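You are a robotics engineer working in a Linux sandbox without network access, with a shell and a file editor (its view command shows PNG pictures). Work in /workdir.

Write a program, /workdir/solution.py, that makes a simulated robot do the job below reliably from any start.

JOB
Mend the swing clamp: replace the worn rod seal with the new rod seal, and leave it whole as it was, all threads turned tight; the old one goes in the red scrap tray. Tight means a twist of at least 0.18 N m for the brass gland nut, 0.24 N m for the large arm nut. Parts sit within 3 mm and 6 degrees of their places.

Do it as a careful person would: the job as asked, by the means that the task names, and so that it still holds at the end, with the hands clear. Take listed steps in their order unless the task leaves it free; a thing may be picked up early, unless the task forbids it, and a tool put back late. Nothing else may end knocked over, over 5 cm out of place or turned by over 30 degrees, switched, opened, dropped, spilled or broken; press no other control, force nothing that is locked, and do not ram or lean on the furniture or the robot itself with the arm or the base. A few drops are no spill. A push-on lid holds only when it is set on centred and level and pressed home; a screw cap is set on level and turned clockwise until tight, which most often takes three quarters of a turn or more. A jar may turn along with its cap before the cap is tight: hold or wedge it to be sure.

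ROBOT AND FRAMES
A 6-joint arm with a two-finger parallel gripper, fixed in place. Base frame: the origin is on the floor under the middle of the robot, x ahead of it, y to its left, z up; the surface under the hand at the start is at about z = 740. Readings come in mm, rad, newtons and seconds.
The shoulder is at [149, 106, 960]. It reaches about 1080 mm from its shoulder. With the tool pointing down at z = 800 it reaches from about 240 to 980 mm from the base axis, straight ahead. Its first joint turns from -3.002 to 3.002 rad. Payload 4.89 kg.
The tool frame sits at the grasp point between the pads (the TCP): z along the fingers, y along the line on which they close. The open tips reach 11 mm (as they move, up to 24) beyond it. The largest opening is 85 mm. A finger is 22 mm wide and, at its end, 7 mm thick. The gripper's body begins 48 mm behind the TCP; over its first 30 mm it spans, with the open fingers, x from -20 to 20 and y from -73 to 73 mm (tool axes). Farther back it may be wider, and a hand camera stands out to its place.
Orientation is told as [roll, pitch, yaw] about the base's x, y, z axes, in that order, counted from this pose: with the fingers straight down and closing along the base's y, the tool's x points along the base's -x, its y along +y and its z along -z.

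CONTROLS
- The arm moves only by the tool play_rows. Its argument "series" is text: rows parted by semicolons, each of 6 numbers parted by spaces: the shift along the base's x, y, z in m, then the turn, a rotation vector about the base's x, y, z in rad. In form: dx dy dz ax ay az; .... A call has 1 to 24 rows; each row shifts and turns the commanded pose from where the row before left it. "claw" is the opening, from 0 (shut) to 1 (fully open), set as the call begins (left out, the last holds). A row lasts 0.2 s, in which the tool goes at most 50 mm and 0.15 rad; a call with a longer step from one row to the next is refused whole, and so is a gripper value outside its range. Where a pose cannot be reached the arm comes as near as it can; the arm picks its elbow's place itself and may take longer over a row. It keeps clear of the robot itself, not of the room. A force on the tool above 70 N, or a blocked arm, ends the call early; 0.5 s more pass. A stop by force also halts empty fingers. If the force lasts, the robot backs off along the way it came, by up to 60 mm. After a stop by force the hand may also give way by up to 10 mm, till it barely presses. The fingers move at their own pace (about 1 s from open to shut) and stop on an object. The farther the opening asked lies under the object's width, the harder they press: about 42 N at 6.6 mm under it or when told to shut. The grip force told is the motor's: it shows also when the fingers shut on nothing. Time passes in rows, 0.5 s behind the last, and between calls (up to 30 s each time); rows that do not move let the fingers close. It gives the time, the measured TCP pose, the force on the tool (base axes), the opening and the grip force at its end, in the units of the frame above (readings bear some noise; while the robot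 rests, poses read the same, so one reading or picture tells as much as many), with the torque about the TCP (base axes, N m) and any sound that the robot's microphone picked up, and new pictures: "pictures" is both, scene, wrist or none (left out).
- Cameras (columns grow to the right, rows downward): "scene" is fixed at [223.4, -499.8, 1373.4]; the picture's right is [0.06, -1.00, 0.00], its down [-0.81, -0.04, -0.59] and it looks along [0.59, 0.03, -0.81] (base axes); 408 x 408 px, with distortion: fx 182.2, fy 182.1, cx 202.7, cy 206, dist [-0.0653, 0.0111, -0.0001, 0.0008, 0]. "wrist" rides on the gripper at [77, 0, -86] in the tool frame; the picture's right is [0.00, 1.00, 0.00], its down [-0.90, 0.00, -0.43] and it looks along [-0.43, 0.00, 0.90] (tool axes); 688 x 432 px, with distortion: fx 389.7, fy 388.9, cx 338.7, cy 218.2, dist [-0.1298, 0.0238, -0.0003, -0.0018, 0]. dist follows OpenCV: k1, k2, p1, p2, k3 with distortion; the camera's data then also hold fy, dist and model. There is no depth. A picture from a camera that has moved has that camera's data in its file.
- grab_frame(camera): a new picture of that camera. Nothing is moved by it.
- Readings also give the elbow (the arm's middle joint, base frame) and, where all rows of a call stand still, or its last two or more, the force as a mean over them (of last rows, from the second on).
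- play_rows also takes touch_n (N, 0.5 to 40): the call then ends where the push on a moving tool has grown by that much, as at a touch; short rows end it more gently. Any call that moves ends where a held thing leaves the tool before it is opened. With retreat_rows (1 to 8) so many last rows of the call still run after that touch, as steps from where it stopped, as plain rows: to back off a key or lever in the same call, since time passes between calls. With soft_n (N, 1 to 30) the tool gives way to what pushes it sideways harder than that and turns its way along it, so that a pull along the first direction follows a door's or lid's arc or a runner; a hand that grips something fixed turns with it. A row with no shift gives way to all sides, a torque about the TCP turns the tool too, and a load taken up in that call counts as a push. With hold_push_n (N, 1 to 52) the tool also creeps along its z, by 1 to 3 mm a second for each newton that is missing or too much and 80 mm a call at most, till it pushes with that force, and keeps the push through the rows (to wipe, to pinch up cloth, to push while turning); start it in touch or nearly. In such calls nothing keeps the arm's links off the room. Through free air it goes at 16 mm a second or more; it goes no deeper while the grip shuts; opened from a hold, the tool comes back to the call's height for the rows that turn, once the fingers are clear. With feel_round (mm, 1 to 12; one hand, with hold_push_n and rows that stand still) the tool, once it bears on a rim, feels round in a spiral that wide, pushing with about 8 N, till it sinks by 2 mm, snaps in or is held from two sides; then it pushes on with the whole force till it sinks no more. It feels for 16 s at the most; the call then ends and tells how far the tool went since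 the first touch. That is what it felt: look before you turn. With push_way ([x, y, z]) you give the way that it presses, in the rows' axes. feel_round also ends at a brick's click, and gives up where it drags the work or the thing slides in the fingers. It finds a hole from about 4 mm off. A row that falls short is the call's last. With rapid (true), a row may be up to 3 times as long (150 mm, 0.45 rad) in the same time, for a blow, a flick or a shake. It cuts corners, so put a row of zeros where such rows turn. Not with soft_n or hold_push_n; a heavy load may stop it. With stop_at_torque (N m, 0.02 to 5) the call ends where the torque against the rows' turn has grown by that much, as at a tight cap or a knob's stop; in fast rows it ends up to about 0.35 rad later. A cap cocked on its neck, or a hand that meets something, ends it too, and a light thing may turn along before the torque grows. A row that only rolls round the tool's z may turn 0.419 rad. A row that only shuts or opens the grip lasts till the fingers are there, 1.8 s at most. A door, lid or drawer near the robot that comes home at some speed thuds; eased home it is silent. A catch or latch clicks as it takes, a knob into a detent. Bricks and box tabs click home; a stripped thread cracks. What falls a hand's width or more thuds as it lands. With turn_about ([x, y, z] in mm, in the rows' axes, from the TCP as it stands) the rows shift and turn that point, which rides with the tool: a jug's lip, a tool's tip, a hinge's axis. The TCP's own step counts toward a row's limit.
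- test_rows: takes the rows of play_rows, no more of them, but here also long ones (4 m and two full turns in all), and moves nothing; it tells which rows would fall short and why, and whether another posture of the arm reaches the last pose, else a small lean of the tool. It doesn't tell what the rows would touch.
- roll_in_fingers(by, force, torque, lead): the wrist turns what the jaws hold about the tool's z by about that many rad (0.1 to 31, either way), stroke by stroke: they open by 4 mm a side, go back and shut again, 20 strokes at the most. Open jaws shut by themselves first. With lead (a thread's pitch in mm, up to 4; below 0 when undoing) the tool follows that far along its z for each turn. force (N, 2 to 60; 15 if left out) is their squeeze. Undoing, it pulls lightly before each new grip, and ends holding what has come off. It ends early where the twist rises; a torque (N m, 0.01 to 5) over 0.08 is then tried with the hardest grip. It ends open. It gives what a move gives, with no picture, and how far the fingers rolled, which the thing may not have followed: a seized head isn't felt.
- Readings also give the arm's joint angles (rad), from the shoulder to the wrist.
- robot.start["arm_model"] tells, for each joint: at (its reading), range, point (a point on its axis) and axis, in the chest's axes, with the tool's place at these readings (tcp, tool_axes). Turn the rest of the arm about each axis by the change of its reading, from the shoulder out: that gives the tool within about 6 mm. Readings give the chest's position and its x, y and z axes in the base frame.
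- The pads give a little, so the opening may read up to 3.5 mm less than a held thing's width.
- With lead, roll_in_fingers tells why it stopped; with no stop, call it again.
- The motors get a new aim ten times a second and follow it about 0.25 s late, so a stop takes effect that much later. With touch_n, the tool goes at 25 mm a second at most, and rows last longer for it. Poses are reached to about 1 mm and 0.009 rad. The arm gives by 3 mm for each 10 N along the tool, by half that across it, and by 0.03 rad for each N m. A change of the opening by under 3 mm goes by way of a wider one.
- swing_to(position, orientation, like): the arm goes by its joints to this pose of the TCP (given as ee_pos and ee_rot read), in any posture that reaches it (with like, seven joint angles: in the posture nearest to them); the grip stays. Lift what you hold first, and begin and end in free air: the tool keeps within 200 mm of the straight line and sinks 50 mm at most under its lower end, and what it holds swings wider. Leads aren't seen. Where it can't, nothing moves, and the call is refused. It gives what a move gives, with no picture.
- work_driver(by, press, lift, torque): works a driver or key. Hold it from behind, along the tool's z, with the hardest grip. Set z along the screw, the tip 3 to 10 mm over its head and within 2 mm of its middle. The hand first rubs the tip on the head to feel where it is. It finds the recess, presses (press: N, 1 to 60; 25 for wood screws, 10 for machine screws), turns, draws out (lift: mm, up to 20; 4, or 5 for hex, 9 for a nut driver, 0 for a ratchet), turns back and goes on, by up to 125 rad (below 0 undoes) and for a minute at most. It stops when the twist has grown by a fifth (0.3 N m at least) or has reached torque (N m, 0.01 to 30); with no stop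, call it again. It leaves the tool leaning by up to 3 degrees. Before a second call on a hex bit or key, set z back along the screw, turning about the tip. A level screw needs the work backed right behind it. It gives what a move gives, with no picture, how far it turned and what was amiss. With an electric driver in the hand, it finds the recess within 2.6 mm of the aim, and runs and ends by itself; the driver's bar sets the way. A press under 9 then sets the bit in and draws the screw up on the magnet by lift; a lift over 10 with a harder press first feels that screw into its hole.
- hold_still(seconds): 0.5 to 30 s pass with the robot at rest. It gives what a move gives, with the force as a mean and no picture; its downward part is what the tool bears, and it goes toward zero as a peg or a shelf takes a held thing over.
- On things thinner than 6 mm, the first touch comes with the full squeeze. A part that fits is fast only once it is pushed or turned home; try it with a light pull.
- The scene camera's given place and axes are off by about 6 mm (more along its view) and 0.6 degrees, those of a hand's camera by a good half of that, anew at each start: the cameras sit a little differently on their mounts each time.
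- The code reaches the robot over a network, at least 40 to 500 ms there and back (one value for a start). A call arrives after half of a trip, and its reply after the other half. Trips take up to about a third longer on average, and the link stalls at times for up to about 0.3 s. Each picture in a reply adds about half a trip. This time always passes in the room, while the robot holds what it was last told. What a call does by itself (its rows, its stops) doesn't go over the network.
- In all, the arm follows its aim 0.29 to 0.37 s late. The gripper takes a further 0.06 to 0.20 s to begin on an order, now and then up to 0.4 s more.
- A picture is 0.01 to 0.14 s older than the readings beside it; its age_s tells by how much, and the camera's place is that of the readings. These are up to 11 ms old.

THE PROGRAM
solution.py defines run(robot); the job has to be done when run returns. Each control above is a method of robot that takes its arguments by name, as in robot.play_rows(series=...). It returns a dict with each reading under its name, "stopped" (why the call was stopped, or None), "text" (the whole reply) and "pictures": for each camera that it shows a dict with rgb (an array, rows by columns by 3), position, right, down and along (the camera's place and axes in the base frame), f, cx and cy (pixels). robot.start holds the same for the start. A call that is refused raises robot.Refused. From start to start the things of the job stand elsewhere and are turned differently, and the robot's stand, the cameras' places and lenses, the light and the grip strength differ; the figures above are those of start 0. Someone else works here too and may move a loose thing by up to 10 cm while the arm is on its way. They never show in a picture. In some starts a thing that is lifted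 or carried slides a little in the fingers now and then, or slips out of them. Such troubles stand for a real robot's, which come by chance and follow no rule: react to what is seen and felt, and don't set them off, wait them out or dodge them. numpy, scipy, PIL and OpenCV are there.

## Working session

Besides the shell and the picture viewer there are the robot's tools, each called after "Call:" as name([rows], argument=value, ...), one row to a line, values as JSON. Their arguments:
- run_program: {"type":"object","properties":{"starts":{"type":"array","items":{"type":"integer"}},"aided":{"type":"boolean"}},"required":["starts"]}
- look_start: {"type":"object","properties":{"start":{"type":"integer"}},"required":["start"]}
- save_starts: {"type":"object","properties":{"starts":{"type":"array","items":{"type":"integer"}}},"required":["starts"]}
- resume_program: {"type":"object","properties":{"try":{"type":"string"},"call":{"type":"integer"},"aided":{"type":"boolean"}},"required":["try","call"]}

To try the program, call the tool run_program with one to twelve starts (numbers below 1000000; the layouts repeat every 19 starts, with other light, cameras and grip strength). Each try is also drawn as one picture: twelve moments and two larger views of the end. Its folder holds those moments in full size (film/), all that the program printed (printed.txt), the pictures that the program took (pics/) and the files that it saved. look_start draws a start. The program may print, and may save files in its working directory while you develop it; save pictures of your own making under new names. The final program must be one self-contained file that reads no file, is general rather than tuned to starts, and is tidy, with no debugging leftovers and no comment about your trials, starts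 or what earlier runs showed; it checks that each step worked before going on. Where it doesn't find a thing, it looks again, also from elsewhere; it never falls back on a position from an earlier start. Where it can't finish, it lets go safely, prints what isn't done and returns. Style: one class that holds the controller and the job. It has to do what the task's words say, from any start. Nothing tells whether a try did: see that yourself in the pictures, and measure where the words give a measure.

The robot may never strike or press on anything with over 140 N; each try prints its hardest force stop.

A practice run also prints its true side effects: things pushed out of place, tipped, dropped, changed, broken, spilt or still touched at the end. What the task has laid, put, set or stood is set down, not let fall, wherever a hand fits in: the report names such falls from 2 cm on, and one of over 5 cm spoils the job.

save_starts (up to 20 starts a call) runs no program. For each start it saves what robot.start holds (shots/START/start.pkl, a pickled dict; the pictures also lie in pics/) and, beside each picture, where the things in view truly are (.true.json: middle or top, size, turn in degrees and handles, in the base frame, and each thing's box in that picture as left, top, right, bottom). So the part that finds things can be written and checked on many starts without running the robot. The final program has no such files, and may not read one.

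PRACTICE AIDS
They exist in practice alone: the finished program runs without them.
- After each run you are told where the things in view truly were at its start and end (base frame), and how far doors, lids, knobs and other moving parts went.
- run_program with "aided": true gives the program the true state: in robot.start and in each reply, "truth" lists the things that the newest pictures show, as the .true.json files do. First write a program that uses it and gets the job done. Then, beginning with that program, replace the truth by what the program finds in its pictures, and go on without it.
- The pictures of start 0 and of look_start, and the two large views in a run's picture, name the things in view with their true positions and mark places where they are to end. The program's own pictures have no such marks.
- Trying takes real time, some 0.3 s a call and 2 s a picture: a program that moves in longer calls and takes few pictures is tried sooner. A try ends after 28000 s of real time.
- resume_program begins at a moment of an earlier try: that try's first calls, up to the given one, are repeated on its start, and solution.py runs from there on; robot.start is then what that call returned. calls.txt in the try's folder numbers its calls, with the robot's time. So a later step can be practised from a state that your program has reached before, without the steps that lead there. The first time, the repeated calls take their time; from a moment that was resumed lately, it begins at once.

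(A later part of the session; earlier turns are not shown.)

```bash
cd /workdir; sed -n 420,930p dev/main.py
```

```text
    def release(self):
        part, self.held = self.held, None
        part.pose = self.hand @ self.in_hand
        self.follow([self.aim], opening=part.opening)

    def lift(self, height):
        """Draws the hand straight up, giving way sideways where what it holds binds."""
        top = self.aim[2, 3] + height
        for _ in range(6):
            push = np.multiply(self.state['wrist_force'], (1, 1, 0))
            if norm(push) > 3:
                self.follow([frame(GIVE * push) @ self.aim] * 3)
            if self.move(raised(self.aim, top - self.aim[2, 3]), 5, touch_n=15):
                return
        raise RuntimeError('the hand cannot be drawn up')

    # ------------------------------------------------------------------------ pictures

    @staticmethod
    def given_camera(picture):
        axes = np.array([picture['right'], picture['down'], picture['along']]).T
        pose = frame(picture['position'])
        pose[:3, :3] = Rotation.from_matrix(axes).as_matrix()
        return pose

    @staticmethod
    def colour_masks(rgb):
        """Colour classes, judged against the wood of the table so that a cast cancels out."""
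        level = np.log(cv2.GaussianBlur(rgb.astype(np.float32), (0, 0), 0.9) + 6)
        tones = np.dstack([np.diff(level, axis=2), level[..., 1]])
        woody = (np.abs(tones[..., 0] + 0.21) < 0.14) & (np.abs(tones[..., 1] + 0.36) < 0.2)
        woody &= tones[..., 2] > 4
        wood = np.median(tones[woody], axis=0) if woody.sum() > 500 else [-0.2, -0.35, 4.9]
        green, blue, light = np.moveaxis(tones - wood, 2, 0)
        grey = (blue > 0.16) & (np.abs(green - 0.19) < 0.16)
        masks = dict(
            wood=(np.abs(green) < 0.1) & (np.abs(blue) < 0.14) & (light > -1.1),
            grey=grey, steel=grey & (light > -0.85),
            dark=(blue > 0.12) & (green > -0.2) & (light < -0.55),
            yellow=(blue < -0.7) & (np.abs(green) < 0.3), green=green > 0.36,
            red=(green < -0.25) & (green - blue < -0.45),
            brass=(blue < -0.18) & (np.abs(green) < 0.3),
            brown=(green < -0.07) & (np.abs(blue) < 0.15) & (np.abs(light + 0.75) < 0.65))
        return {name: mask.astype(np.float32) for name, mask in masks.items()}

    def read(self, picture, hand=None):
        """A picture prepared for searching. The hand's camera rides on its calibrated mount."""
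        rgb = np.asarray(picture['rgb'])
        view = SimpleNamespace(
            hand=hand, camera=self.given_camera(picture) if hand is None else hand @ self.mount,
            focus=np.array([picture['f'], picture.get('fy', picture['f'])]),
            middle=np.array([picture['cx'], picture['cy']]), dist=picture.get('dist', [0] * 5),
            shade=cv2.GaussianBlur(np.sqrt(rgb.astype(np.float32) / 255), (0, 0), 0.6),
            colours=self.colour_masks(rgb), clear=np.zeros(rgb.shape[:2], np.float32))
        view.clear[4:-4, 4:-4] = 1
        if hand is not None:
            self.blank(view, view.clear, self.finger_solids(self.width), hand)
            for mask in view.colours.values():
                mask *= view.clear
        return view

    def look(self):
        """Takes a picture with the hand's camera and notes where the table is free."""
        self.follow([self.aim], pictures='wrist')
        picture = self.state['pictures']['wrist']
        hand = self.given_camera(picture) @ inv(self.nominal_mount)
        hand[:3, 3] = self.state['ee_pos']
        view = self.read(picture, hand)
        if self.clamp is not None:
            self.update_map(view)
        return view

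    def look_at(self, target, distance, yaw=0.0, lean=0.0):
        """Looks at a point from travelling height or above, over the fingertips."""
        pose = frame(yaw=np.clip((yaw + np.pi) % TURN - np.pi, -2.6, 1.9), pitch=-lean)
        ray = pose[:3, :3] @ [np.sin(0.27), 0, -np.cos(0.27)]
        pose[:3, 3] = target - pose[:3, :3] @ self.mount[:3, 3]
        pose[:3, 3] -= ray * max(distance, (pose[2, 3] - self.table - TRANSIT) / ray[2])
        pose = self.within_reach(pose, target)
        self.travel(raised(pose, max(0.0, self.table + TRANSIT - pose[2, 3])), opening=85)
        return self.look()

    @staticmethod
    def project(view, points, camera=None):
        camera = view.camera if camera is None else camera
        local = (points - camera[:3, 3]) @ camera[:3, :3]
        depth = np.maximum(local[..., 2], 1.0)
        x, y = np.clip(local[..., 0] / depth, -2, 2), np.clip(local[..., 1] / depth, -2, 2)
        k1, k2, p1, p2, k3 = view.dist
        square = x * x + y * y
        gain = 1 + square * (k1 + square * (k2 + square * k3))
        bent = np.stack([x * gain + 2 * p1 * x * y + p2 * (square + 2 * x * x),
                         y * gain + 2 * p2 * x * y + p1 * (square + 2 * y * y)], axis=-1)
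        return view.middle + view.focus * bent

    @staticmethod
    def sample(image, pixels, method=cv2.INTER_LINEAR):
        grid = pixels.reshape(-1, pixels.shape[-2], 2).astype(np.float32)
        return cv2.remap(image, grid, None, method).reshape(pixels.shape[:-1] + image.shape[2:])

    @staticmethod
    def fingertip(opening):
        """How far the tips reach beyond the grasp point."""
        return np.interp(opening, [24, 36, 50, 65, 85], [24, 23.1, 20.8, 17.5, 11])

    def finger_solids(self, opening):
        tip, gap = -self.fingertip(opening), opening / 2
        return [solid for side in (-1, 1) for solid in (
            (0, side * (gap + 4.5), 11.5, 4.5, 0, tip - 0.5, tip + 38),
            (0, side * (gap + 13), 14, 7, 0, tip + 16, tip + 38),
            (0, side * (gap + 40), 20, 37, 0, tip + 36, 48))]

    def blank(self, view, image, solids, pose, margin=0.0):
        """Sets to zero what the solids cover in an image."""
        for x, y, half_x, half_y, _, bottom, top in solids:
            corners = np.array(list(product((-1, 0, 1), repeat=3))) * (
                np.array([half_x, half_y, (top - bottom) / 2]) + margin)
            pixels = self.project(view, place(pose, corners + [x, y, (top + bottom) / 2]))
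            cv2.fillConvexPoly(image, cv2.convexHull(np.round(pixels).astype(np.int32)), 0)

    def things(self, but=None):
        """Shape and pose of all that is known to stand on the table."""
        known = [(BODY, self.clamp), (TRAY, self.tray)]
        known += [(part.shape, part.pose) for part in self.parts if part is not but]
        return [(form, pose) for form, pose in known if pose is not None]

    def colour_peaks(self, view, patches, centre, radius, cell, yaws, count):
        """The best matches of colour patches on the table: (score, pose), best first."""
        ticks = np.arange(-radius, radius + cell, cell)
        grid = np.stack(np.meshgrid(ticks, ticks, [0.0], indexing='ij'), axis=-1)[:, :, 0]
        peaks = []
        for yaw in yaws:
            origin, score = frame((*centre[:2], self.table), yaw), 0
            for colour, weight, x, y, half_x, half_y, z in patches:
                pixels = self.project(view, place(origin, grid + [x, y, z]))
                size = [2 * int(half / cell) + 1 for half in (half_y, half_x)]
                score = score + weight * cv2.blur(self.sample(view.colours[colour], pixels), size)
            for _ in range(count):
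                best = np.unravel_index(np.argmax(score), score.shape)
                peaks.append((score[best], origin @ frame(grid[best])))
                score[norm(grid - grid[best], axis=2) < 20] = -np.inf
        kept = []
        for score, pose in sorted(peaks, key=lambda peak: -peak[0]):
            if all(norm(pose[:2, 3] - other[:2, 3]) > 20 for _, other in kept):
                kept.append((score, pose))
        return kept[:count]

    def visible_edges(self, view, form, pose, others):
        """The edge points of a shape that show, with their pixels and normals in the picture."""
        eye = view.camera[:3, 3]
        edges = np.vstack([form.edges] + [flanks(solid, place(inv(pose), eye))
                                          for solid in form.drums])
        points = place(pose, edges[:, :3])
        pixels = self.project(view, points)
        along = self.project(view, place(pose, edges[:, :3] + 0.1 * edges[:, 3:])) - pixels
        normals = along[:, ::-1] * [-1, 1] / np.maximum(norm(along, axis=1, keepdims=True), 1e-9)
        shown = self.sample(view.clear, pixels) > 0.99
        for other, at in [(form, pose), *others]:
            shown &= ~is_hidden(place(inv(at), points), place(inv(at), eye), other.solids)
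        return edges[shown, :3], pixels[shown], normals[shown]

    def scan(self, view, form, pose, others, axes, ranges):
        """Of the poses on a grid around this one, the one whose edges have most contrast."""
        points, _, normals = self.visible_edges(view, form, pose, others)
        if len(points) < 10:
            return pose
        soft = cv2.GaussianBlur(view.shade, (0, 0), 1.0)
        poses = nudged(pose, axes, list(product(*ranges)))
        pixels = self.project(view, place(poses, points))
        contrast = norm(self.sample(soft, pixels + normals) - self.sample(soft, pixels - normals),
                        axis=2)
        return poses[np.argmax(np.sqrt(contrast).mean(axis=1))]

    def nearest_edges(self, view, pixels, normals, reach):
        """Along each normal, the offset of the best edge within reach, and its contrast."""
        offsets = np.arange(-reach - 1, reach + 1.01, 0.5)
        line = pixels[:, None] + offsets[:, None] * normals[:, None]
        aside = (normals[:, ::-1] * [-1, 1])[:, None]
        profile = np.mean([self.sample(view.shade, line + shift * aside, cv2.INTER_CUBIC)
                           for shift in (-1, 0, 1)], axis=0)
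        slope = norm(profile[:, 2:] - profile[:, :-2], axis=2)
        before, here, after = slope[:, :-2], slope[:, 1:-1], slope[:, 2:]
        peaks = here * (here >= before) * (here >= after)
        best = np.arange(len(pixels)), np.argmax(peaks * np.exp(-(offsets[2:-2] / reach) ** 2), 1)
        fine = 0.25 * (before - after) / np.minimum(before - 2 * here + after, -1e-6)
        return offsets[2:-2][best[1]] + np.clip(fine[best], -0.5, 0.5), peaks[best]

    def fit(self, views, form, pose, others, axes, spread, reaches=NARROW_REACHES):
        """Fits the edges of a shape to pictures.

        spread says how far the pose may shift and turn in the given axes; six more values let
        the camera move on its mount. Returns the pose, the share of edge points that were
        found in place, and the change of the mount.
        """
        spread = np.r_[spread, np.zeros(12 - len(spread))]
        free, values, quality = np.flatnonzero(spread), np.zeros(12), 0.0
        cameras = [view.camera for view in views]

        def unpack(scaled):
            steps = scaled * spread
            return nudged(pose, axes, steps[:6]), nudged(np.eye(4), np.eye(3), steps[6:])

        def misfit(scaled):
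            at, change = unpack(scaled)
            return np.concatenate([
                ((self.project(view, place(at, points), camera @ change) - found) * normals).sum(1)
                for view, camera, points, found, normals in matches])

        for reach in reaches:
            at, change = unpack(values)
            matches, shown = [], 0
            for view, camera in zip(views, cameras):
                view.camera = camera @ change
                points, pixels, normals = self.visible_edges(view, form, at, others)
                if len(points):
                    offsets, contrast = self.nearest_edges(view, pixels, normals, reach)
                    good, shown = contrast > EDGE_CONTRAST, shown + len(points)
                    found = pixels + offsets[:, None] * normals
                    matches.append((view, camera, points[good], found[good], normals[good]))
            if sum(len(match[2]) for match in matches) < 15:
                return pose, 0.0, np.eye(4)
            error = left = misfit(values)
            slopes = np.array([(misfit(values + 0.01 * np.eye(12)[index]) - error) / 0.01
                               for index in free]).T
            for _ in range(12):
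                weighted = slopes.T / (1 + (left / max(0.4, reach / 5)) ** 2)
                step = -np.linalg.solve(weighted @ slopes + np.eye(len(free)),
                                        weighted @ error + values[free])
                left = error + slopes @ step
            values[free] += step
            quality = np.sum(np.abs(left) < 1.0) / max(shown, 40)
        at, change = unpack(values)
        return at, quality, change

    # ------------------------------------------------------------------------ finding things

    def find_clamp(self):
        """Finds the clamp, and calibrates the hand's camera on it from several sides."""
        solids, edges, drums = list(BODY.solids), [BODY.edges], list(BODY.drums)
        for part in self.stack:
            x, y, z = part.seat[:3, 3]
            offset = np.array([x, y, 0, 0, 0, z, z])
            solids += [solid + offset for solid in part.shape.solids]
            drums += [solid + offset for solid in part.shape.drums]
            edges.append(part.shape.edges + [x, y, z, 0, 0, 0])
        whole = shape(solids, edges, drums)
        yaws = np.arange(0, TURN, TURN / 36)
        scene = self.read(self.robot.start['pictures']['scene'])
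        places = [pose[:2, 3] for _, pose in
                  self.colour_peaks(scene, CLAMP_PATCHES, (700, 0), 750, 6.0, yaws, 3)]
        places += list(product((750, 500), (0, -350, 350)))
        for x, y in places:
            try:
                view = self.look_at(np.array([x, y, self.table + 60]), 420)
            except RuntimeError:
                continue
            score, pose = self.colour_peaks(view, CLAMP_PATCHES, (x, y), 360, 3.0, yaws, 1)[0]
            if score > 1.2 and self.calibrate(whole, view, pose):
                for part in (self.worn_seal, *self.stack):
                    part.pose = self.clamp @ part.seat
                return
        raise RuntimeError('the clamp was not found')

    def calibrate(self, whole, view, pose):
        shifts = np.arange(-9, 9.1, 1.5)
        pose = self.scan(view, whole, pose, [], np.eye(3), [
            shifts, shifts, (-10, 0, 10), [0], [0], np.arange(-0.12, 0.13, 0.03)])
        pose, quality, _ = self.fit([view], whole, pose, [], np.eye(3), (5, 5, 10, 0, 0, 0.05))
        if quality < 0.4:
            return False
        views = []
        for yaw, lean in ((0, 0.55), (-1.2, 0.3), (-2.3, 0), (0, 0), (1.0, 0.45), (1.8, 0)):
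            views.append(self.look_at(place(pose, (-20, 0, 65)), 260, angles(pose)[2] + yaw, lean))
        pose, quality, change = self.fit(
            views, whole, pose, [], np.eye(3), (5, 5, 8, 0, 0, 0.03, 4, 4, 7, 0.01, 0.01, 0.01),
            reaches=(14, 12, 10, 8, 6, 5, 4, 3, 3, 2.5, 2, 2))
        if quality < 0.5:
            return False
        self.clamp, self.table, self.mount = pose, pose[2, 3], self.mount @ change
        return True

    def survey(self):
        """Yields wide views of the table around the clamp."""
        ahead = self.outward(self.clamp)
        heading = np.arctan2(ahead[1], ahead[0]) / 4
        for x, y, yaw in ((-110, 0, 0), (-50, 150, -QUARTER), (-50, -150, QUARTER),
                          (-120, 230, 0), (-120, -230, 0), (90, 0, 0)):
            target = place(frame(self.clamp[:3, 3], heading), (x, y, 0))
            yield self.look_at(target, 410, heading + yaw)

    def update_map(self, view):
        """Marks the cells of the table that this view shows as bare wood or as taken."""
        known = view.clear.copy()
        self.blank(view, known, BODY.solids[1:], self.clamp, 3)
        if self.held:
            self.blank(view, known, self.held.shape.solids, view.hand @ self.in_hand, 7)
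        ticks = np.arange(len(self.free)) * MAP_CELL - MAP_HALF
        cells = np.stack(np.meshgrid(ticks, ticks, [0.0], indexing='ij'), axis=-1)[:, :, 0]
        cells += self.clamp[:3, 3]
        pixels = self.project(view, cells)
        rays = view.camera[:3, 3] - cells
        seen = (self.sample(known, pixels) > 0.99) & (norm(rays, axis=2) < 1.5 * rays[..., 2])
        wood = cv2.medianBlur(view.colours['wood'], 3)
        self.free[seen] = self.sample(wood, pixels)[seen] > 0.5

    def depth_in(self, region, points):
        """How far the points are, in plan, inside a region of the map."""
        distance = cv2.distanceTransform(region, cv2.DIST_L2, 5) * MAP_CELL
        cells = (points[..., :2] - self.clamp[:2, 3] + MAP_HALF) / MAP_CELL
        return self.sample(distance, cells[..., ::-1])

    def table_top(self):
        """The region of the map that the largest stretch of bare table spans."""
        bare = cv2.morphologyEx(self.free, cv2.MORPH_OPEN, np.ones((5, 5), np.uint8))
        outlines, _ = cv2.findContours(bare, cv2.RETR_EXTERNAL, cv2.CHAIN_APPROX_SIMPLE)
        if outlines:
            hull = cv2.convexHull(max(outlines, key=cv2.contourArea))
            bare = cv2.fillConvexPoly(np.zeros_like(bare), hull, 1)
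        return bare

    def spot_tray(self, view, centre, radius):
        score, pose = self.colour_peaks(view, TRAY_PATCHES, centre, radius, 3.0,
                                        np.arange(-QUARTER, QUARTER, np.pi / 24), 1)[0]
        if score > 0.7:
            self.tray = pose
        return score > 0.7

    def colour_share(self, view, colour, points, pose, others):
        """Of these edge points at a pose, the share of those in sight that have the colour."""
        _, pixels, _ = self.visible_edges(view, shape([], [points]), pose, others)
        return self.sample(view.colours[colour], pixels).mean() if len(pixels) else 0.0

    def shows_colour(self, view, part, pose, others):
        x, _, half_x, half_y, _, _, top = part.shape.solids[0]
        face = ring(x, 0, 0.76 * min(half_x, half_y), top if tilt_of(pose) < TIPPED else top / 2)
        return self.colour_share(view, part.colour, face, pose, others)

    def can_rest(self, part, pose):
        """Whether a part at this pose would neither float in the air nor stick in other things."""
        points = place(pose, part.shape.edges[:, :3])
        core = 0.8 * points + 0.2 * (pose @ box_of(part.shape)[0])[:3, 3]
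        gap = min(points[:, 2].min() - self.table, self.distance_to_things(points, part).min())
        return gap < 7 and np.mean(self.distance_to_things(core, part) == 0) < 0.2

    def match_lying(self, views, part, pose, spread):
        """Fits a part that lies within the spread of this pose. Returns quality and pose."""
        view, others, shifts = views[0], self.things(but=part), np.linspace(-spread, spread, 15)
        swivel = spread / 60 if not part.round else spread / 25 * (abs(pose[2, 2]) < 0.9)
        pose = self.scan(view, part.shape, pose, others, np.eye(3), [
            shifts, shifts, [0], [0], [0], np.unique(np.linspace(-swivel, swivel, 9))])
        freedom = (3, 3, 0.2 + part.fallen, 0, 0, 0.05 if swivel else 0)
        pose, quality, _ = self.fit(views, part.shape, pose, others, np.eye(3), freedom)
        if part.fallen and not part.round and 0.25 < quality < 0.8:
            leaning, better, _ = self.fit(views, part.shape, pose, others, np.eye(3),
                                          (3, 3, 4, 0.1, 0.1, 0.05), WIDE_REACHES)
            if better > quality + 0.05:
                pose, quality = leaning, better
        if part.fallen and not self.can_rest(part, pose):
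            return 0.0, pose
        if place(pose, part.shape.edges[:, :3])[:, 2].min() < self.table + 7:
            x, _, half_x, half_y, _, _, top = part.shape.solids[0]
            ground = frame((*place(pose, (x, 0, top / 2))[:2], self.table),
                           0 if part.round else angles(pose)[2])
            around = border(0, 0, half_x + 8, half_y + 8, 6, 0)
            bare = sum(self.colour_share(view, floor, around, ground, [(part.shape, pose), *others])
                       for floor in ('wood', 'red')[:1 + part.fallen])
            quality *= min(1.0, 0.2 + bare + 0.3 * part.fallen)
        return quality * min(1.0, 0.6 + 0.5 * self.shows_colour(view, part, pose, others)), pose

    def ways_to_lie(self, view, part, peak):
        """The poses that a part may have whose colour shows at this place on the table.

        One that has fallen may lie on something higher along the line of sight, or tipped over.
        """
        middle, _, wide, high = box_of(part.shape)
        ground = raised(peak @ middle, -high)
        ray = view.camera[:3, 3] - (peak @ middle)[:3, 3]
        rests, heights = [inv(ground) @ peak @ part.rest], [0]
        if part.fallen and part.round:
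            rests += [frame(yaw=yaw) @ stance(part.shape, tilt) for tilt in part.tilts
                      for yaw in np.arange(12 if tilt < np.pi else 1) * TURN / 12]
            for form, pose in self.things(but=part):
                for solid in form.solids:
                    height = pose[2, 3] + solid[6] - self.table
                    under = place(inv(pose), ground[:3, 3] + ray * height / ray[2])
                    if min(solid[2:4]) > 12 and plan_distance(solid, *under[:2]) < 0:
                        heights.append(height)
        elif part.fallen:
            _, _, back, *sides = faces_of(part.shape)
            rests.append(back)
            heights += [6, 15]
        places = [(frame(ray * z / ray[2]), rest) for z in heights for rest in rests]
        if part.fallen and not part.round:
            places += [(frame(ray * (z + np.array([1, 1, 0]) * (wide - high) * share) / ray[2]),
                        side) for side in sides for share in (1, 2) for z in (0, 10)]
        turns = (0, np.pi) if part.symmetry == 1 else (0,)
        return [at @ ground @ frame(yaw=turn) @ rest for at, rest in places for turn in turns]

    def spot(self, views, part, centre, radius):
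        """Looks in views of one place for a loose part; of two alike, for the nearer."""
        yaws = [0] if part.round else np.arange(0, np.pi, np.pi / 18)
        twins = [other.pose for other in self.parts
                 if other is not part and other.name == part.name and other.pose is not None]
        middle, count = box_of(part.shape)[0], 7 if part.fallen and part.round else 4
        peaks = self.colour_peaks(views[0], part.patches, centre, radius, 2.0, yaws, count)
        guesses = [guess for score, peak in peaks if score > 0.25
                   for guess in self.ways_to_lie(views[0], part, peak)]
        if part.fallen and not part.round:
            guesses += [part.pose, part.pose @ middle @ frame(roll=np.pi) @ inv(middle)]
            if norm(self.clamp[:2, 3] - centre[:2]) < radius:
                guesses += [self.clamp @ frame((0, 0, height), yaw, -sag)
                            for height, sag in ON_THE_ROD for yaw in np.arange(24) * TURN / 24]
        found = []
        for guess in guesses:
            quality, pose = self.match_lying(views, part, guess, 7)
            if part.round:
                rank = quality - norm(pose[:2, 3] - centre[:2]) / 600
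            else:
                # A flat part on its back shows the outline of an upright one, and more.
                rank = quality + 0.2 * (pose[2, 2] < -0.5)
            if quality > 0.52 and all(norm((pose - twin)[:2, 3]) > 15 for twin in twins):
                found.append((rank, pose))
        if found:
            pose = max(found, key=lambda match: match[0])[1]
            end_for_end = part.symmetry == 2 and pose[:3, 1] @ part.pose[:3, 1] < 0
            part.pose = pose @ frame(yaw=np.pi * end_for_end)
        return bool(found)

    def confirm(self, part):
        """Looks at a fallen part from three sides, and at the parts that it may have knocked."""
        middle = place(part.pose, (part.shape.solids[0][0], 0, 0))
        try:
            views = [self.look_at(middle, 200, yaw, 0.2) for yaw in (0, -1.3, 1.3)]
        except RuntimeError:
            return False
        for other in self.parts:
            if other is not part and other.pose is not None and other.pose[2, 3] < self.table + 30:
                if norm(other.pose[:3, 3] - middle) < 130:
                    self.spot(views[:1], other, other.pose[:3, 3], 150)
        return self.spot(views, part, middle, 50 if part.round else 150)

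    def locate(self, part):
        """Finds a loose part: where it was last known to be, else all around the clamp."""
        known = part.pose
        last = np.r_[(self.clamp if known is None else known)[:2, 3], self.table]
        for count, view in enumerate(chain([self.look_at(last, 300)], self.survey())):
            if self.spot([view], part, last, 450 if count else 150):
                if not part.fallen or self.confirm(part):
                    return
                part.pose = known
        part.fallen = True
        raise RuntimeError(f'the {part.name} was not found')

    def height_on_seat(self, part, view):
        """How far above its seat the part shows on the clamp; None if it is not there.

        A flat part that has fallen may hang askew on the rod.
        """
        seat, others = self.clamp @ part.seat, self.things(but=part)
        top = part.hover - 8 if part.fallen else THREAD_TURNS * part.lead + 4 if part.lead else 8
        swivel = 0.0 if part.round else 0.6 if part.fallen else 0.12
        grid = [[0], [0], np.arange(-1, top, 0.5), [0], [0],
                np.arange(-swivel, swivel + 0.01, 0.02)]
        if part.fallen and not part.round:
            sags, freedom, reaches = (0, 0.3), (1, 1, 3, 0.08, 0.08, 0.05), WIDE_REACHES
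        else:
            sags, freedom, reaches = (0,), (0.5, 0.5, 3, 0, 0, 0.05 * (swivel > 0)), NARROW_REACHES
        guesses = [self.scan(view, part.shape, seat @ frame(pitch=-sag), others, np.eye(3), grid)
                   for sag in sags]
        pose, quality, _ = max((self.fit([view], part.shape, guess, others, np.eye(3), freedom,
                                         reaches) for guess in guesses), key=lambda fit: fit[1])
        if quality + 0.3 * self.shows_colour(view, part, pose, others) < 0.65:
            return None
        part.pose = pose
        return pose[2, 3] - seat[2, 3]

    def measure_hold(self, view):
        """Sees where the held part, which may have slid, sits in the fingers; tells if it did."""
        form, axes, before = self.held.shape, view.hand[:3, :3], view.hand @ self.in_hand
        guesses = [before]
        for span, tilt in ((3, 0.03), (9, 0.15)):
            shifts = np.linspace(-span, span, 19)
            guesses.append(self.scan(view, form, before, [], axes, [
                shifts, (-0.6, 0, 0.6), shifts, [0], np.linspace(-tilt, tilt, 7), [0]]))
        fits = [self.fit([view], form, guess, [], axes, (1, 0.5, 1, 0, 0.02, 0), (4, 3, 2.5, 2, 2))
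                for guess in guesses]
        pose, quality, _ = max(fits, key=lambda fit: fit[1] - norm((fit[0] - before)[:3, 3]) / 50)
        sure = quality > (0.5 if norm((pose - before)[:3, 3]) < 6 else 0.65)
        if sure:
            self.in_hand = inv(view.hand) @ pose
        return sure

    # ------------------------------------------------------------------------ handling

    def hand_balls(self, opening):
        """Centres and radii of balls that make up the hand, its wrist and its camera."""
        tip, gap = -self.fingertip(opening), opening / 2
        balls = [(0, 0, 80, 40), (0, 0, 135, 45), (0, 0, 190, 50), (0, 0, 250, 100)]
        balls += [(-77, y, 92, 28) for y in (-30, 0, 30)]
        for side in (-1, 1):
            balls += [(x, side * (gap + 4), tip + z, 4.5) for x in (-7, 0, 7) for z in (4, 12)]
            balls += [(0, side * (gap + 9), tip + 28, 13), (0, side * (gap + 17), 25, 18),
                      (0, side * (gap / 2 + 32), 48, 22), (0, side * (gap / 2 + 35), 66, 24)]
        return np.array(balls)[:, :3], np.array(balls)[:, 3]

    def distance_to_things(self, points, but):
        return np.min([solid_distance(solid, place(inv(pose), points))
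                       for form, pose in self.things(but) for solid in form.solids], axis=0)

    def clearance(self, hands, part, opening=None):
```

```bash
cd /workdir; sed -n 930,1460p dev/main.py
```

```text
    def clearance(self, hands, part, opening=None):
        """For each hand pose, its gap to the nearest thing and how much it overhangs clutter."""
        centres, radii = self.hand_balls(opening or part.opening)
        centres = place(np.array(hands), centres)
        gap = (self.distance_to_things(centres, part) - radii).min(axis=1)
        overhang = np.clip(radii - self.depth_in(self.free, centres), 0, None) * (
            centres[..., 2] - radii < self.table + 140)
        return gap, overhang.sum(axis=1)

    def gap_from_above(self, hands, part, opening=None):
        """For each hand pose, the least gap to anything on the way straight down to it."""
        return np.min([self.clearance(raised(np.array(hands), height), part, opening)[0]
                       for height in range(0, 140, 10)], axis=0)

    def seat_hold(self, part):
        """The hand pose, in the part's frame, with which the arm can work at its seat."""
        swing = part.stroke / 2 if part.lead else 0.0
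        for hold in part.holds:
            hand = self.clamp @ part.seat @ hold
            if part is self.arm_nut:
                hand[:3, :3] = hold[:3, :3]
            if self.can_turn_to(hand, swing) and self.can_reach(raised(hand, part.hover)):
                return inv(self.clamp @ part.seat) @ hand
        raise RuntimeError(f'the seat of the {part.name} is out of reach')

    @classmethod
    def makeshift_holds(cls, part, pose):
        """Holds that serve to turn a part up or to take it to a roomier place, best first."""
        middle, long, wide, high = box_of(part.shape)
        if part.round:
            middle = middle @ frame(pitch=-tilt_of(pose))
            back = frame((0, 0, cls.fingertip(2 * wide) - 2))
            lean = -PITCH_RANGE[0]
            return [middle @ frame(yaw=yaw, pitch=pitch) @ back for yaw, pitch in (
                (np.pi, -lean), (0, lean), (np.pi, 0), (0, 0), (np.pi, lean), (0, -lean))]
        roll, pitch, _ = angles(pose @ middle)
        quarters = round(roll / QUARTER) if abs(pitch) < 1 else 0
        if quarters % 2:
            wide, high = high, wide
        grips = [(along, 0, tips) for tips in (3, 11.5) for along in (0, 0.35, -0.35, 0.7, -0.7)]
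        if tilt_of(pose) > TIPPED:
            grips[:0] = [(lean / 3, lean, 3 + 11 * abs(np.sin(lean))) for lean in PITCH_RANGE[::-1]]
        holds = [middle @ frame(roll=-quarters * QUARTER) @ frame(yaw=yaw)
                 @ frame((along * long, 0, max(tips - high, high - 20)), pitch=lean)
                 @ frame((0, 0, cls.fingertip(2 * wide)))
                 for along, lean, tips in grips for yaw in (0, np.pi)]
        return [hold for hold in holds if tilt_of(pose @ hold) < STEEPEST]

    def holds_for(self, part, pose):
        """The holds for a loose part that lies like this, best first."""
        holds = self.makeshift_holds(part, pose)
        return [self.seat_hold(part), *holds] if tilt_of(pose) < TIPPED else holds

    def choose_grip(self, part):
        """The pose that a loose part is taken to have and the hold for it; None if none fits."""
        yaws = np.arange(part.symmetry if abs(part.pose[2, 2]) > 0.9 else 1) * TURN / part.symmetry
        options = [(part.pose @ frame(yaw=yaw), hold)
                   for hold in self.holds_for(part, part.pose) for yaw in yaws]
        hands = np.array([pose @ hold for pose, hold in options])
        _, overhang = self.clearance(hands, part)
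        gap_when_shut, _ = self.clearance(hands, part, part.width[0])
        gap = np.minimum(self.gap_from_above(hands, part), gap_when_shut)
        cost = 0.03 * overhang - np.minimum(gap, 15) - 4 * np.minimum(gap, 5)
        cost += [abs(angles(hand)[2]) for hand in hands]
        rank, turn = np.divmod(np.arange(len(options)), len(yaws))
        cost += 15 * np.sqrt(rank) + 30 * turn * (not part.round)
        for hand in self.blocked:
            cost += 50 * (norm(((hands - hand) @ self.mount)[:, :3, 3], axis=1) < 30)
        return next((options[index] for index in np.argsort(cost)
                     if gap[index] > 0 and self.can_reach(raised(hands[index], 45))), None)

    def drag_clear(self, part):
        """Presses the fingertips on a part that is too hemmed in for a grip, and drags it clear."""
        middle = part.pose @ box_of(part.shape)[0]
        points = place(part.pose, part.shape.edges[:, :3])
        top, opening = np.r_[middle[:2, 3], points[:, 2].max()], 14
        hands = [frame(top + (0, 0, self.fingertip(opening)), angles(middle)[2] + turn * QUARTER)
                 for turn in range(4)]
        hands = [self.within_reach(hand, top) for hand in hands if self.can_turn_to(hand)]
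        gaps = self.gap_from_above(hands, part, opening)
        if gaps.max() <= 0:
            raise RuntimeError(f'there is no room to grip the {part.name}')
        hand, shifts = hands[np.argmax(gaps)], ring(0, 0, 40, 0, 16)[:, :3]
        room = sum(self.distance_to_things(points + share * shifts[:, None], part).min(axis=1)
                   for share in (0.25, 0.5, 1))
        room += 4 * np.minimum(self.depth_in(self.free, points + shifts[:, None]), 10).mean(axis=1)
        room *= self.clearance([frame(shift) @ hand for shift in shifts], part, opening)[0] > 0
        self.travel(raised(hand, 25), opening=opening, wary=True)
        if not 1 < self.feel_to(raised(hand, -12)) < 20:
            raise RuntimeError(f'the {part.name} is no longer where it was seen')
        self.follow([self.aim] * 4, hold_push_n=8)
        self.move(frame(shifts[np.argmax(room)]) @ self.aim, 4, hold_push_n=8, touch_n=15)
        self.lift(30)

    def grasp(self, part, pose, hold):
        """Grips a part that has just been seen, after a close look, and lifts it."""
        self.blocked.append(pose @ hold)
        self.travel(raised(pose @ hold, 45), opening=part.opening + 6, wary=part.fallen)
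        quality, pose = self.match_lying([self.look()], part, pose, 4)
        if quality < 0.45:
            raise RuntimeError(f'the {part.name} is no longer where it was seen')
        part.pose, hand = pose, pose @ hold
        self.travel(raised(hand, 25), wary=part.fallen)
        if self.feel_to(hand) > 3.5:
            raise RuntimeError(f'the fingers met something above the {part.name}')
        thickness = part.shape.solids[0][6]
        self.grip(part, (thickness - 3.5, thickness + 2.5) if abs(hold[2, 1]) > 0.5 else None)
        self.blocked.clear()
        self.take(part)
        if norm((pose - self.clamp)[:2, 3]) < 20:
            self.lift(self.table + HEADROOM + 15 - pose[2, 3])
        else:
            self.lift(15)
            self.draw_out(part)

    def draw_out(self, part):
        """Takes the held part sideways from under the clamp, until the way up is free."""
        points = place(self.hand @ self.in_hand, part.shape.edges[:, :3])
        column = np.vstack([points + (0, 0, z) for z in range(20, 150, 10)])
        away = (self.hand - self.clamp)[:3, 3] * [1, 1, 0]
        shifts = np.outer(range(0, 65, 5), away / norm(away))
        gaps = [min(4, self.distance_to_things(column + shift, part).min()) for shift in shifts]
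        if np.argmax(gaps):
            self.feel_to(frame(shifts[np.argmax(gaps)]) @ self.aim, 8)

    def pick_up(self, part):
        """Finds a loose part and lifts it, with new grips until it is held as its seat asks."""
        for _ in range(6):
            self.locate(part)
            choice = self.choose_grip(part)
            if choice is None:
                self.drag_clear(part)
                continue
            self.grasp(part, *choice)
            error = difference(inv(self.in_hand), self.seat_hold(part))
            if norm(error[:3]) < 8 and norm(error[3:]) < 0.3:
                part.fallen = False
                return
            self.park()
        raise RuntimeError(f'the {part.name} cannot be taken up as its seat asks')

    def ways_to_set_down(self, part):
        """How the held part can rest on the table, each with the hold for taking it up again.

        It is turned up as far as its hold allows. A flat part that lay the wrong way up is
        stood on its end, to be taken from another side.
        """
        if part.round:
            lean = np.arctan2(self.in_hand[0, 2], self.in_hand[2, 2])
            pitch = np.clip(-lean, *PITCH_RANGE)
            rest = frame(pitch=pitch) @ self.in_hand
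            rest[:3, 3] = stance(part.shape, pitch + lean)[:3, 3]
            yaws = (-QUARTER, QUARTER) if pitch > 0.2 else (-QUARTER, 0, QUARTER)
            return [(frame(yaw=yaw) @ rest, inv(self.in_hand)) for yaw in yaws]
        faces = [frame((-part.shape.solids[0][0], 0, 0)) @ part.rest, *faces_of(part.shape)]
        face = next(face for face in faces if tilt_of(face @ inv(self.in_hand)) < STEEPEST)
        rests = [frame(yaw=yaw - angles(face @ inv(self.in_hand))[2]) @ face
                 for yaw in (-QUARTER, QUARTER)]
        return [(rest, next(hold for hold in self.holds_for(part, rest)
                            if self.can_turn_to(rest @ hold))) for rest in rests]

    def choose_place(self, part):
        """A pose for the held part on bare table, away from its edge, with room for the hand."""
        ways, ticks = self.ways_to_set_down(part), np.arange(-300, 301, 12)
        poses = np.array([frame(self.clamp[:3, 3] + (x, y, 0)) @ rest
                          for x, y in product(ticks, ticks) for rest, _ in ways])
        x, _, half_x, half_y, _, _, top = part.shape.solids[0]
        outline = np.vstack([border(x, 0, half_x, half_y, 0, top / 2, 12)[:, :3], [x, 0, top / 2]])
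        points = place(poses, outline)
        margin = np.minimum(self.depth_in(self.free, points),
                            self.distance_to_things(points, part)).min(axis=1)
        inland = self.depth_in(self.table_top(), points).min(axis=1)
        hands = poses @ inv(self.in_hand)
        later = poses @ np.array([hold for _, hold in ways] * len(ticks) ** 2)
        gaps, overhangs = zip(self.clearance(hands, part), self.clearance(later, part))
        gap, offsets = np.minimum(*gaps), poses[:, :3, 3] - self.clamp[:3, 3]
        cost = (0.3 * norm(offsets, axis=1) + 0.4 * offsets @ self.outward(self.clamp)
                + 0.15 * np.maximum(*overhangs) - 4 * np.minimum(margin, 40)
                - 4 * np.minimum(gap, 28) - 20 * hands[:, 1, 1]
                - 2 * np.minimum(inland, 165 if part.round else 140))
        stretch, reach = norm(self.from_shoulder(hands), axis=1), np.inf
        for index in np.argsort(cost):
            if margin[index] > 20 and gap[index] > 10 and stretch[index] < reach:
                if all(self.can_reach(raised(hand[index], 120)) for hand in (hands, later)):
                    return poses[index]
                reach = stretch[index] - 10
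        raise RuntimeError(f'there is no free place for the {part.name}')

    def set_down(self, pose, swung_round=False):
        """Lowers the held part until it stands at this pose, and lets go of it.

        One that may have swung round in the fingers is let go where it first touches.
        """
        hand = pose @ inv(self.in_hand)
        self.held.fallen |= swung_round
        self.travel(raised(hand, 105 if swung_round else 35), wary=self.held.fallen)
        if self.feel_to(raised(hand, -12), 3.0, 3.0) > 24 and not swung_round:
            raise RuntimeError(f'something is in the way of the {self.held.name}')
        self.release()
        self.lift(30)

    def park(self):
        """Sets the held part down on the table, after a look that the place is still free."""
        pose = self.choose_place(self.held)
        for _ in range(3):
            hand = pose @ inv(self.in_hand)
            self.travel(self.overhead(hand)[0])
            measured = self.measure_hold(self.look())
            seen, pose = pose, self.choose_place(self.held)
            if norm(pose[:3, 3] - seen[:3, 3]) < 40:
                break
        self.set_down(pose, not measured)

    def slide_home(self, part):
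        """Lowers the held part over the rod until it sits, feeling round where it catches."""
        seat = self.clamp @ part.seat
        hand = seat @ inv(self.in_hand)
        self.travel(raised(hand, part.hover - 4))
        for _ in range(4):
            self.feel_to(raised(self.aim, hand[2, 3] - 4 - self.aim[2, 3]))
            if self.hand[2, 3] - hand[2, 3] < 3:
                askew = difference(hand, self.hand)[5]
                self.move(swung(self.aim, seat[:3, 3], (0, 0, askew)), rest=2)
                return
            self.follow([self.aim] * 3, hold_push_n=5, feel_round=3, push_way=[0, 0, -1])
        raise RuntimeError(f'the {part.name} does not go down to its seat')

    # ------------------------------------------------------------------------ threads

    def stroke_start(self, nut, hold, height, way):
        """The hand pose at which a stroke begins; way is 1 for undoing and -1 for doing up."""
        return raised(self.clamp @ nut.seat @ frame(yaw=-way * nut.stroke / 2) @ hold, height)

    def swing_back(self, nut, start):
        """Opens the fingers around a nut and turns the hand to the start of the next stroke."""
        back = frame(start[:3, 3], angles(self.aim)[2])
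        self.follow([back] * 4 + between(back, start, 1, 0.395), opening=nut.opening)

    def turn_nut(self, nut, poses, **options):
        """Closes the fingers on a nut and makes a stroke. Tells whether it ran to its end."""
        ran = self.follow([self.aim] * 4 + poses, opening=0, **options)
        if not nut.width[0] <= self.width <= nut.width[1]:
            raise RuntimeError(f'the fingers lost the {nut.name}')
        return ran

    def unscrew(self, nut, hold, height):
        """Undoes a nut stroke by stroke, until a light pull draws it off."""
        axis = (self.clamp @ nut.seat)[:3, 3]
        self.grip(nut)
        for _ in range(int(2 * THREAD_TURNS * TURN / nut.stroke)):
            height = min(height + nut.lead * nut.stroke / TURN, THREAD_TURNS * nut.lead - 1)
            nearly_off = height > THREAD_TURNS * nut.lead - 2.5
            turn = self.spin(axis, nut.stroke, nut.lead, 0.395)
            tug = [raised(turn[-1], 4)] * (4 if nearly_off else 0)
            self.turn_nut(nut, turn + tug)
            if nearly_off and self.pull < 3.5 and self.move(raised(self.aim, 8), 2, touch_n=6):
                nut.pose = self.hand @ frame((0, 0, -hold[2, 3]), -angles(hold)[2])
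                return
            self.swing_back(nut, self.stroke_start(nut, hold, height, 1))
        raise RuntimeError(f'the {nut.name} does not come off')

    def start_thread(self, nut):
        """Sets the held nut on its thread and turns it until it withstands a pull."""
        seat = self.clamp @ nut.seat
        axis, entry = seat[:3, 3], THREAD_TURNS * nut.lead
        yaw = angles(self.aim @ self.in_hand)[2]
        hand = frame(axis + (0, 0, entry), yaw) @ inv(self.in_hand)
        self.travel(raised(hand, 9))
        for attempt in range(3):
            if self.feel_to(raised(hand, -5), 2.5, 1.5) < 1:
                raise RuntimeError(f'the {nut.name} missed its thread')
            if attempt:
                self.follow([self.aim] * 3, hold_push_n=4, feel_round=3, push_way=[0, 0, -1])
            turn = [raised(pose, -2.5) for pose in self.spin(axis, -QUARTER, nut.lead)]
            self.follow([raised(self.aim, -2.5)] * 3 + turn, stop_at_torque=0.15)
            down = self.hand[2, 3]
            self.follow([raised(self.aim, 7)] * 4)
            if self.pull > 4 and self.hand[2, 3] - down < 2:
                self.follow([raised(self.aim, -4.5)] * 2)
                return entry - nut.lead / 4
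            self.move(raised(self.aim, 4))
            self.move(raised(hand, 9), rest=2)
        raise RuntimeError(f'the {nut.name} does not take its thread')

    def screw_down(self, nut, hold, height):
        """Runs a nut down its thread, stroke by stroke, and tightens it. Returns the twist."""
        axis, twist, margin = (self.clamp @ nut.seat)[:3, 3], 0.0, 1.35
        for _ in range(int(2 * THREAD_TURNS * TURN / nut.stroke)):
            self.swing_back(nut, self.stroke_start(nut, hold, height, -1))
            height = max(0.0, height - nut.lead * nut.stroke / TURN)
            turn = self.spin(axis, -nut.stroke, nut.lead, 0.395 if height > 0.9 else 0.13)
            if twist > SNUG:
                self.grip(nut)
                margin = max(1.05, margin - 0.1)
            elif self.turn_nut(nut, turn, stop_at_torque=SNUG):
                continue
            twist = self.tighten(nut, axis, angles(turn[-1])[2])
            if twist > margin * nut.twist:
                self.follow([self.aim], opening=nut.opening)
                return twist
        raise RuntimeError(f'the {nut.name} does not come tight')

    def tighten(self, nut, axis, last_yaw):
        """Turns on in small steps until the twist is well over what is asked, and returns it.

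        It ends sooner at the end of the stroke, or where the jaws ride up the nut's corners.
        """
        twist, narrowest = 0.0, self.width
        while (angles(self.aim)[2] > last_yaw and twist < 1.45 * nut.twist
               and self.width < narrowest + 1.0):
            self.follow(self.spin(axis, -0.04) * 2)
            readings = [self.state['moment'][2]]
            while len(readings) < 5 and np.mean(readings) > nut.twist:
                self.follow([self.aim])
                readings.append(self.state['moment'][2])
            twist, narrowest = max(twist, np.mean(readings)), min(narrowest, self.width)
        return twist

    # ------------------------------------------------------------------------ the job

    def inspect_seat(self, part, hand):
        """Hovers over the seat of a part that may be on it. Returns how high it sits, or None."""
        if part.pose is None or norm((part.pose - self.clamp @ part.seat)[:2, 3]) > 40:
            return None
        self.travel(raised(hand, part.hover), opening=part.opening)
        return self.height_on_seat(part, self.look())

    def sits(self, part):
        """Whether a part that has just been seen on the clamp is down on its seat, and square."""
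        error = difference(part.pose, self.clamp @ part.seat)
        return error[2] < 2.5 and abs(error[5]) < 0.08

    def take_off(self, part):
        """Takes a part off the clamp. Returns False if it is not on the clamp."""
        hold = self.seat_hold(part)
        hand = self.stroke_start(part, hold, 0, 1) if part.lead else self.clamp @ part.seat @ hold
        height = self.inspect_seat(part, hand)
        if height is None:
            return False
        height = max(0.0, height)
        askew = part.fallen and not part.round
        if askew:
            self.travel(raised(part.pose @ hold, part.hover - height))
        if self.feel_to(part.pose @ hold if askew else raised(hand, height)) > 2.5:
            raise RuntimeError(f'the fingers met something above the {part.name}')
        if part.lead:
            self.unscrew(part, hold, height)
        else:
            self.grip(part)
        self.take(part)
        self.lift(hand[2, 3] + part.hover - self.aim[2, 3])
        return True

    def remove(self, part):
        if not self.take_off(part):
            self.pick_up(part)
        self.park()

    def look_in_tray(self):
        """Finds the tray again and tells whether the worn seal lies in it."""
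        for _ in range(2):
            centre = self.tray[:3, 3]
            view = self.look_at(centre, 300, angles(self.tray)[2])
            if not self.spot_tray(view, centre, 150):
                if not any(self.spot_tray(wide, centre, 400) for wide in self.survey()):
                    break
            elif norm(self.tray[:3, 3] - centre) < 30:
                floor = list(product(np.arange(-40, 41, 2), np.arange(-54, 55, 2), [12]))
                pixels = self.project(view, place(self.tray, floor))
                taken = self.sample(view.clear - view.colours['red'], pixels)
                return taken.sum() * 4 > 350
        raise RuntimeError('the scrap tray was not found')

    def scrap(self, seal):
        if not self.take_off(seal):
            if self.look_in_tray():
                return
            self.pick_up(seal)
        for _ in range(3):
            centre = self.tray[:3, 3]
            poses = [self.tray @ frame((0, 0, TRAY_FLOOR), yaw - angles(inv(self.in_hand))[2])
                     for yaw in (-QUARTER, QUARTER, 0, np.pi)]
            hands = [pose @ inv(self.in_hand) for pose in poses]
            order = np.argsort([hand[:3, 2] @ self.outward(hand) for hand in hands]
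                               + np.array([0, 0, 2, 2]))
            best = next((index for index in order if self.can_reach(hands[index])), None)
            if best is None:
                raise RuntimeError('the scrap tray is out of reach')
            self.travel(self.within_reach(frame(centre + (0, 0, TRANSIT + 20),
                                                angles(hands[best])[2])))
            if not self.spot_tray(self.look(), centre, 150):
                raise RuntimeError('the scrap tray is no longer where it was seen')
            if norm(self.tray[:3, 3] - centre) < 10:
                break
        self.set_down(poses[best])
        if not self.look_in_tray():
            raise RuntimeError(f'the {seal.name} is not in the tray')

    def install(self, part):
        """Puts a part on the clamp, tightens it if it is a nut, and checks that it sits."""
        hold = self.seat_hold(part)
        seat = self.clamp @ part.seat
        hand = self.stroke_start(part, hold, 0, -1) if part.lead else seat @ hold
        height = self.inspect_seat(part, hand)
        if height is None or not self.sits(part):
            if not self.take_off(part):
                self.pick_up(part)
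            self.travel(raised(hand, part.hover))
            if not self.measure_hold(self.look()):
                raise RuntimeError(f'the {part.name} sits badly in the fingers')
            if part.lead:
                height = self.start_thread(part)
            else:
                self.slide_home(part)
            self.release()
        elif part.lead:
            self.feel_to(hand)
        if part.lead:
            twist = self.screw_down(part, hold, max(0.0, height))
            print(f'The {part.name} is tightened to {twist:.2f} N m.')
        self.lift(hand[2, 3] + part.hover - self.aim[2, 3])
        if self.height_on_seat(part, self.look()) is None or not self.sits(part):
            raise RuntimeError(f'the {part.name} does not sit in its place')

    def recover(self):
        """Gets the hand free and empty after a setback."""
        self.aim = self.hand
        if not self.held and self.state['grasp_force'] > 5:
            self.follow([self.aim], opening=self.width + 12)
        top = self.overhead(self.aim)
        if top and not self.move(top[0], 5, touch_n=15):
            raise RuntimeError('the hand cannot be drawn up')
        if self.held:
            self.park()

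    def persist(self, step, *arguments):
        """Does a step, and after a setback does it again from what is then to be seen."""
        for attempt in range(ATTEMPTS):
            try:
                if attempt:
                    self.recover()
                return step(*arguments)
            except self.setbacks as setback:
                print(f'Setback: {setback}.')
        raise RuntimeError(f'{ATTEMPTS} attempts failed')

    def find_loose_things(self):
        seal = tray = False
        for count, view in enumerate(self.survey(), 1):
            tray = tray or self.spot_tray(view, self.clamp[:3, 3], 420)
            seal = seal or self.spot([view], self.new_seal, self.clamp[:3, 3], 420)
            if count >= 3 and tray and seal:
                return
        raise RuntimeError('the new rod seal or the scrap tray was not found')

    def stand_clear(self):
        """Sets down what is still held and takes the hand up and away from the work."""
        try:
            self.recover()
        except self.setbacks:
            if self.held:
                self.feel_to(raised(self.aim, self.table - self.aim[2, 3]), 3.0)
                self.release()
                self.lift(30)
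        if self.clamp is not None:
            back = self.clamp[:3, 3] - 150 * self.outward(self.clamp) + (0, 0, TRANSIT + 100)
            self.travel(self.within_reach(frame(back)), opening=85)

    def mend(self):
        steps = [('find the clamp', self.find_clamp),
                 ('find the new rod seal and the scrap tray', self.find_loose_things)]
        steps += [(f'take off the {part.name}', self.remove, part) for part in self.stack[::-1]]
        steps += [('put the worn rod seal in the scrap tray', self.scrap, self.worn_seal)]
        steps += [(f'fit the {part.name}', self.install, part)
                  for part in (self.new_seal, *self.stack)]
        steps += [('see that the worn rod seal is still in the tray', self.scrap, self.worn_seal)]
        try:
            while steps:
                self.persist(*steps[0][1:])
                steps.pop(0)
            print('The clamp is mended.')
        except RuntimeError as reason:
            print(f'Stopped, as {reason}. Not done: {"; ".join(step[0] for step in steps)}.')
        try:
            self.stand_clear()
        except self.setbacks as reason:
            print(f'The hand is not clear of the work: {reason}.')


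def run(robot):
    ClampMender(robot).mend()
```

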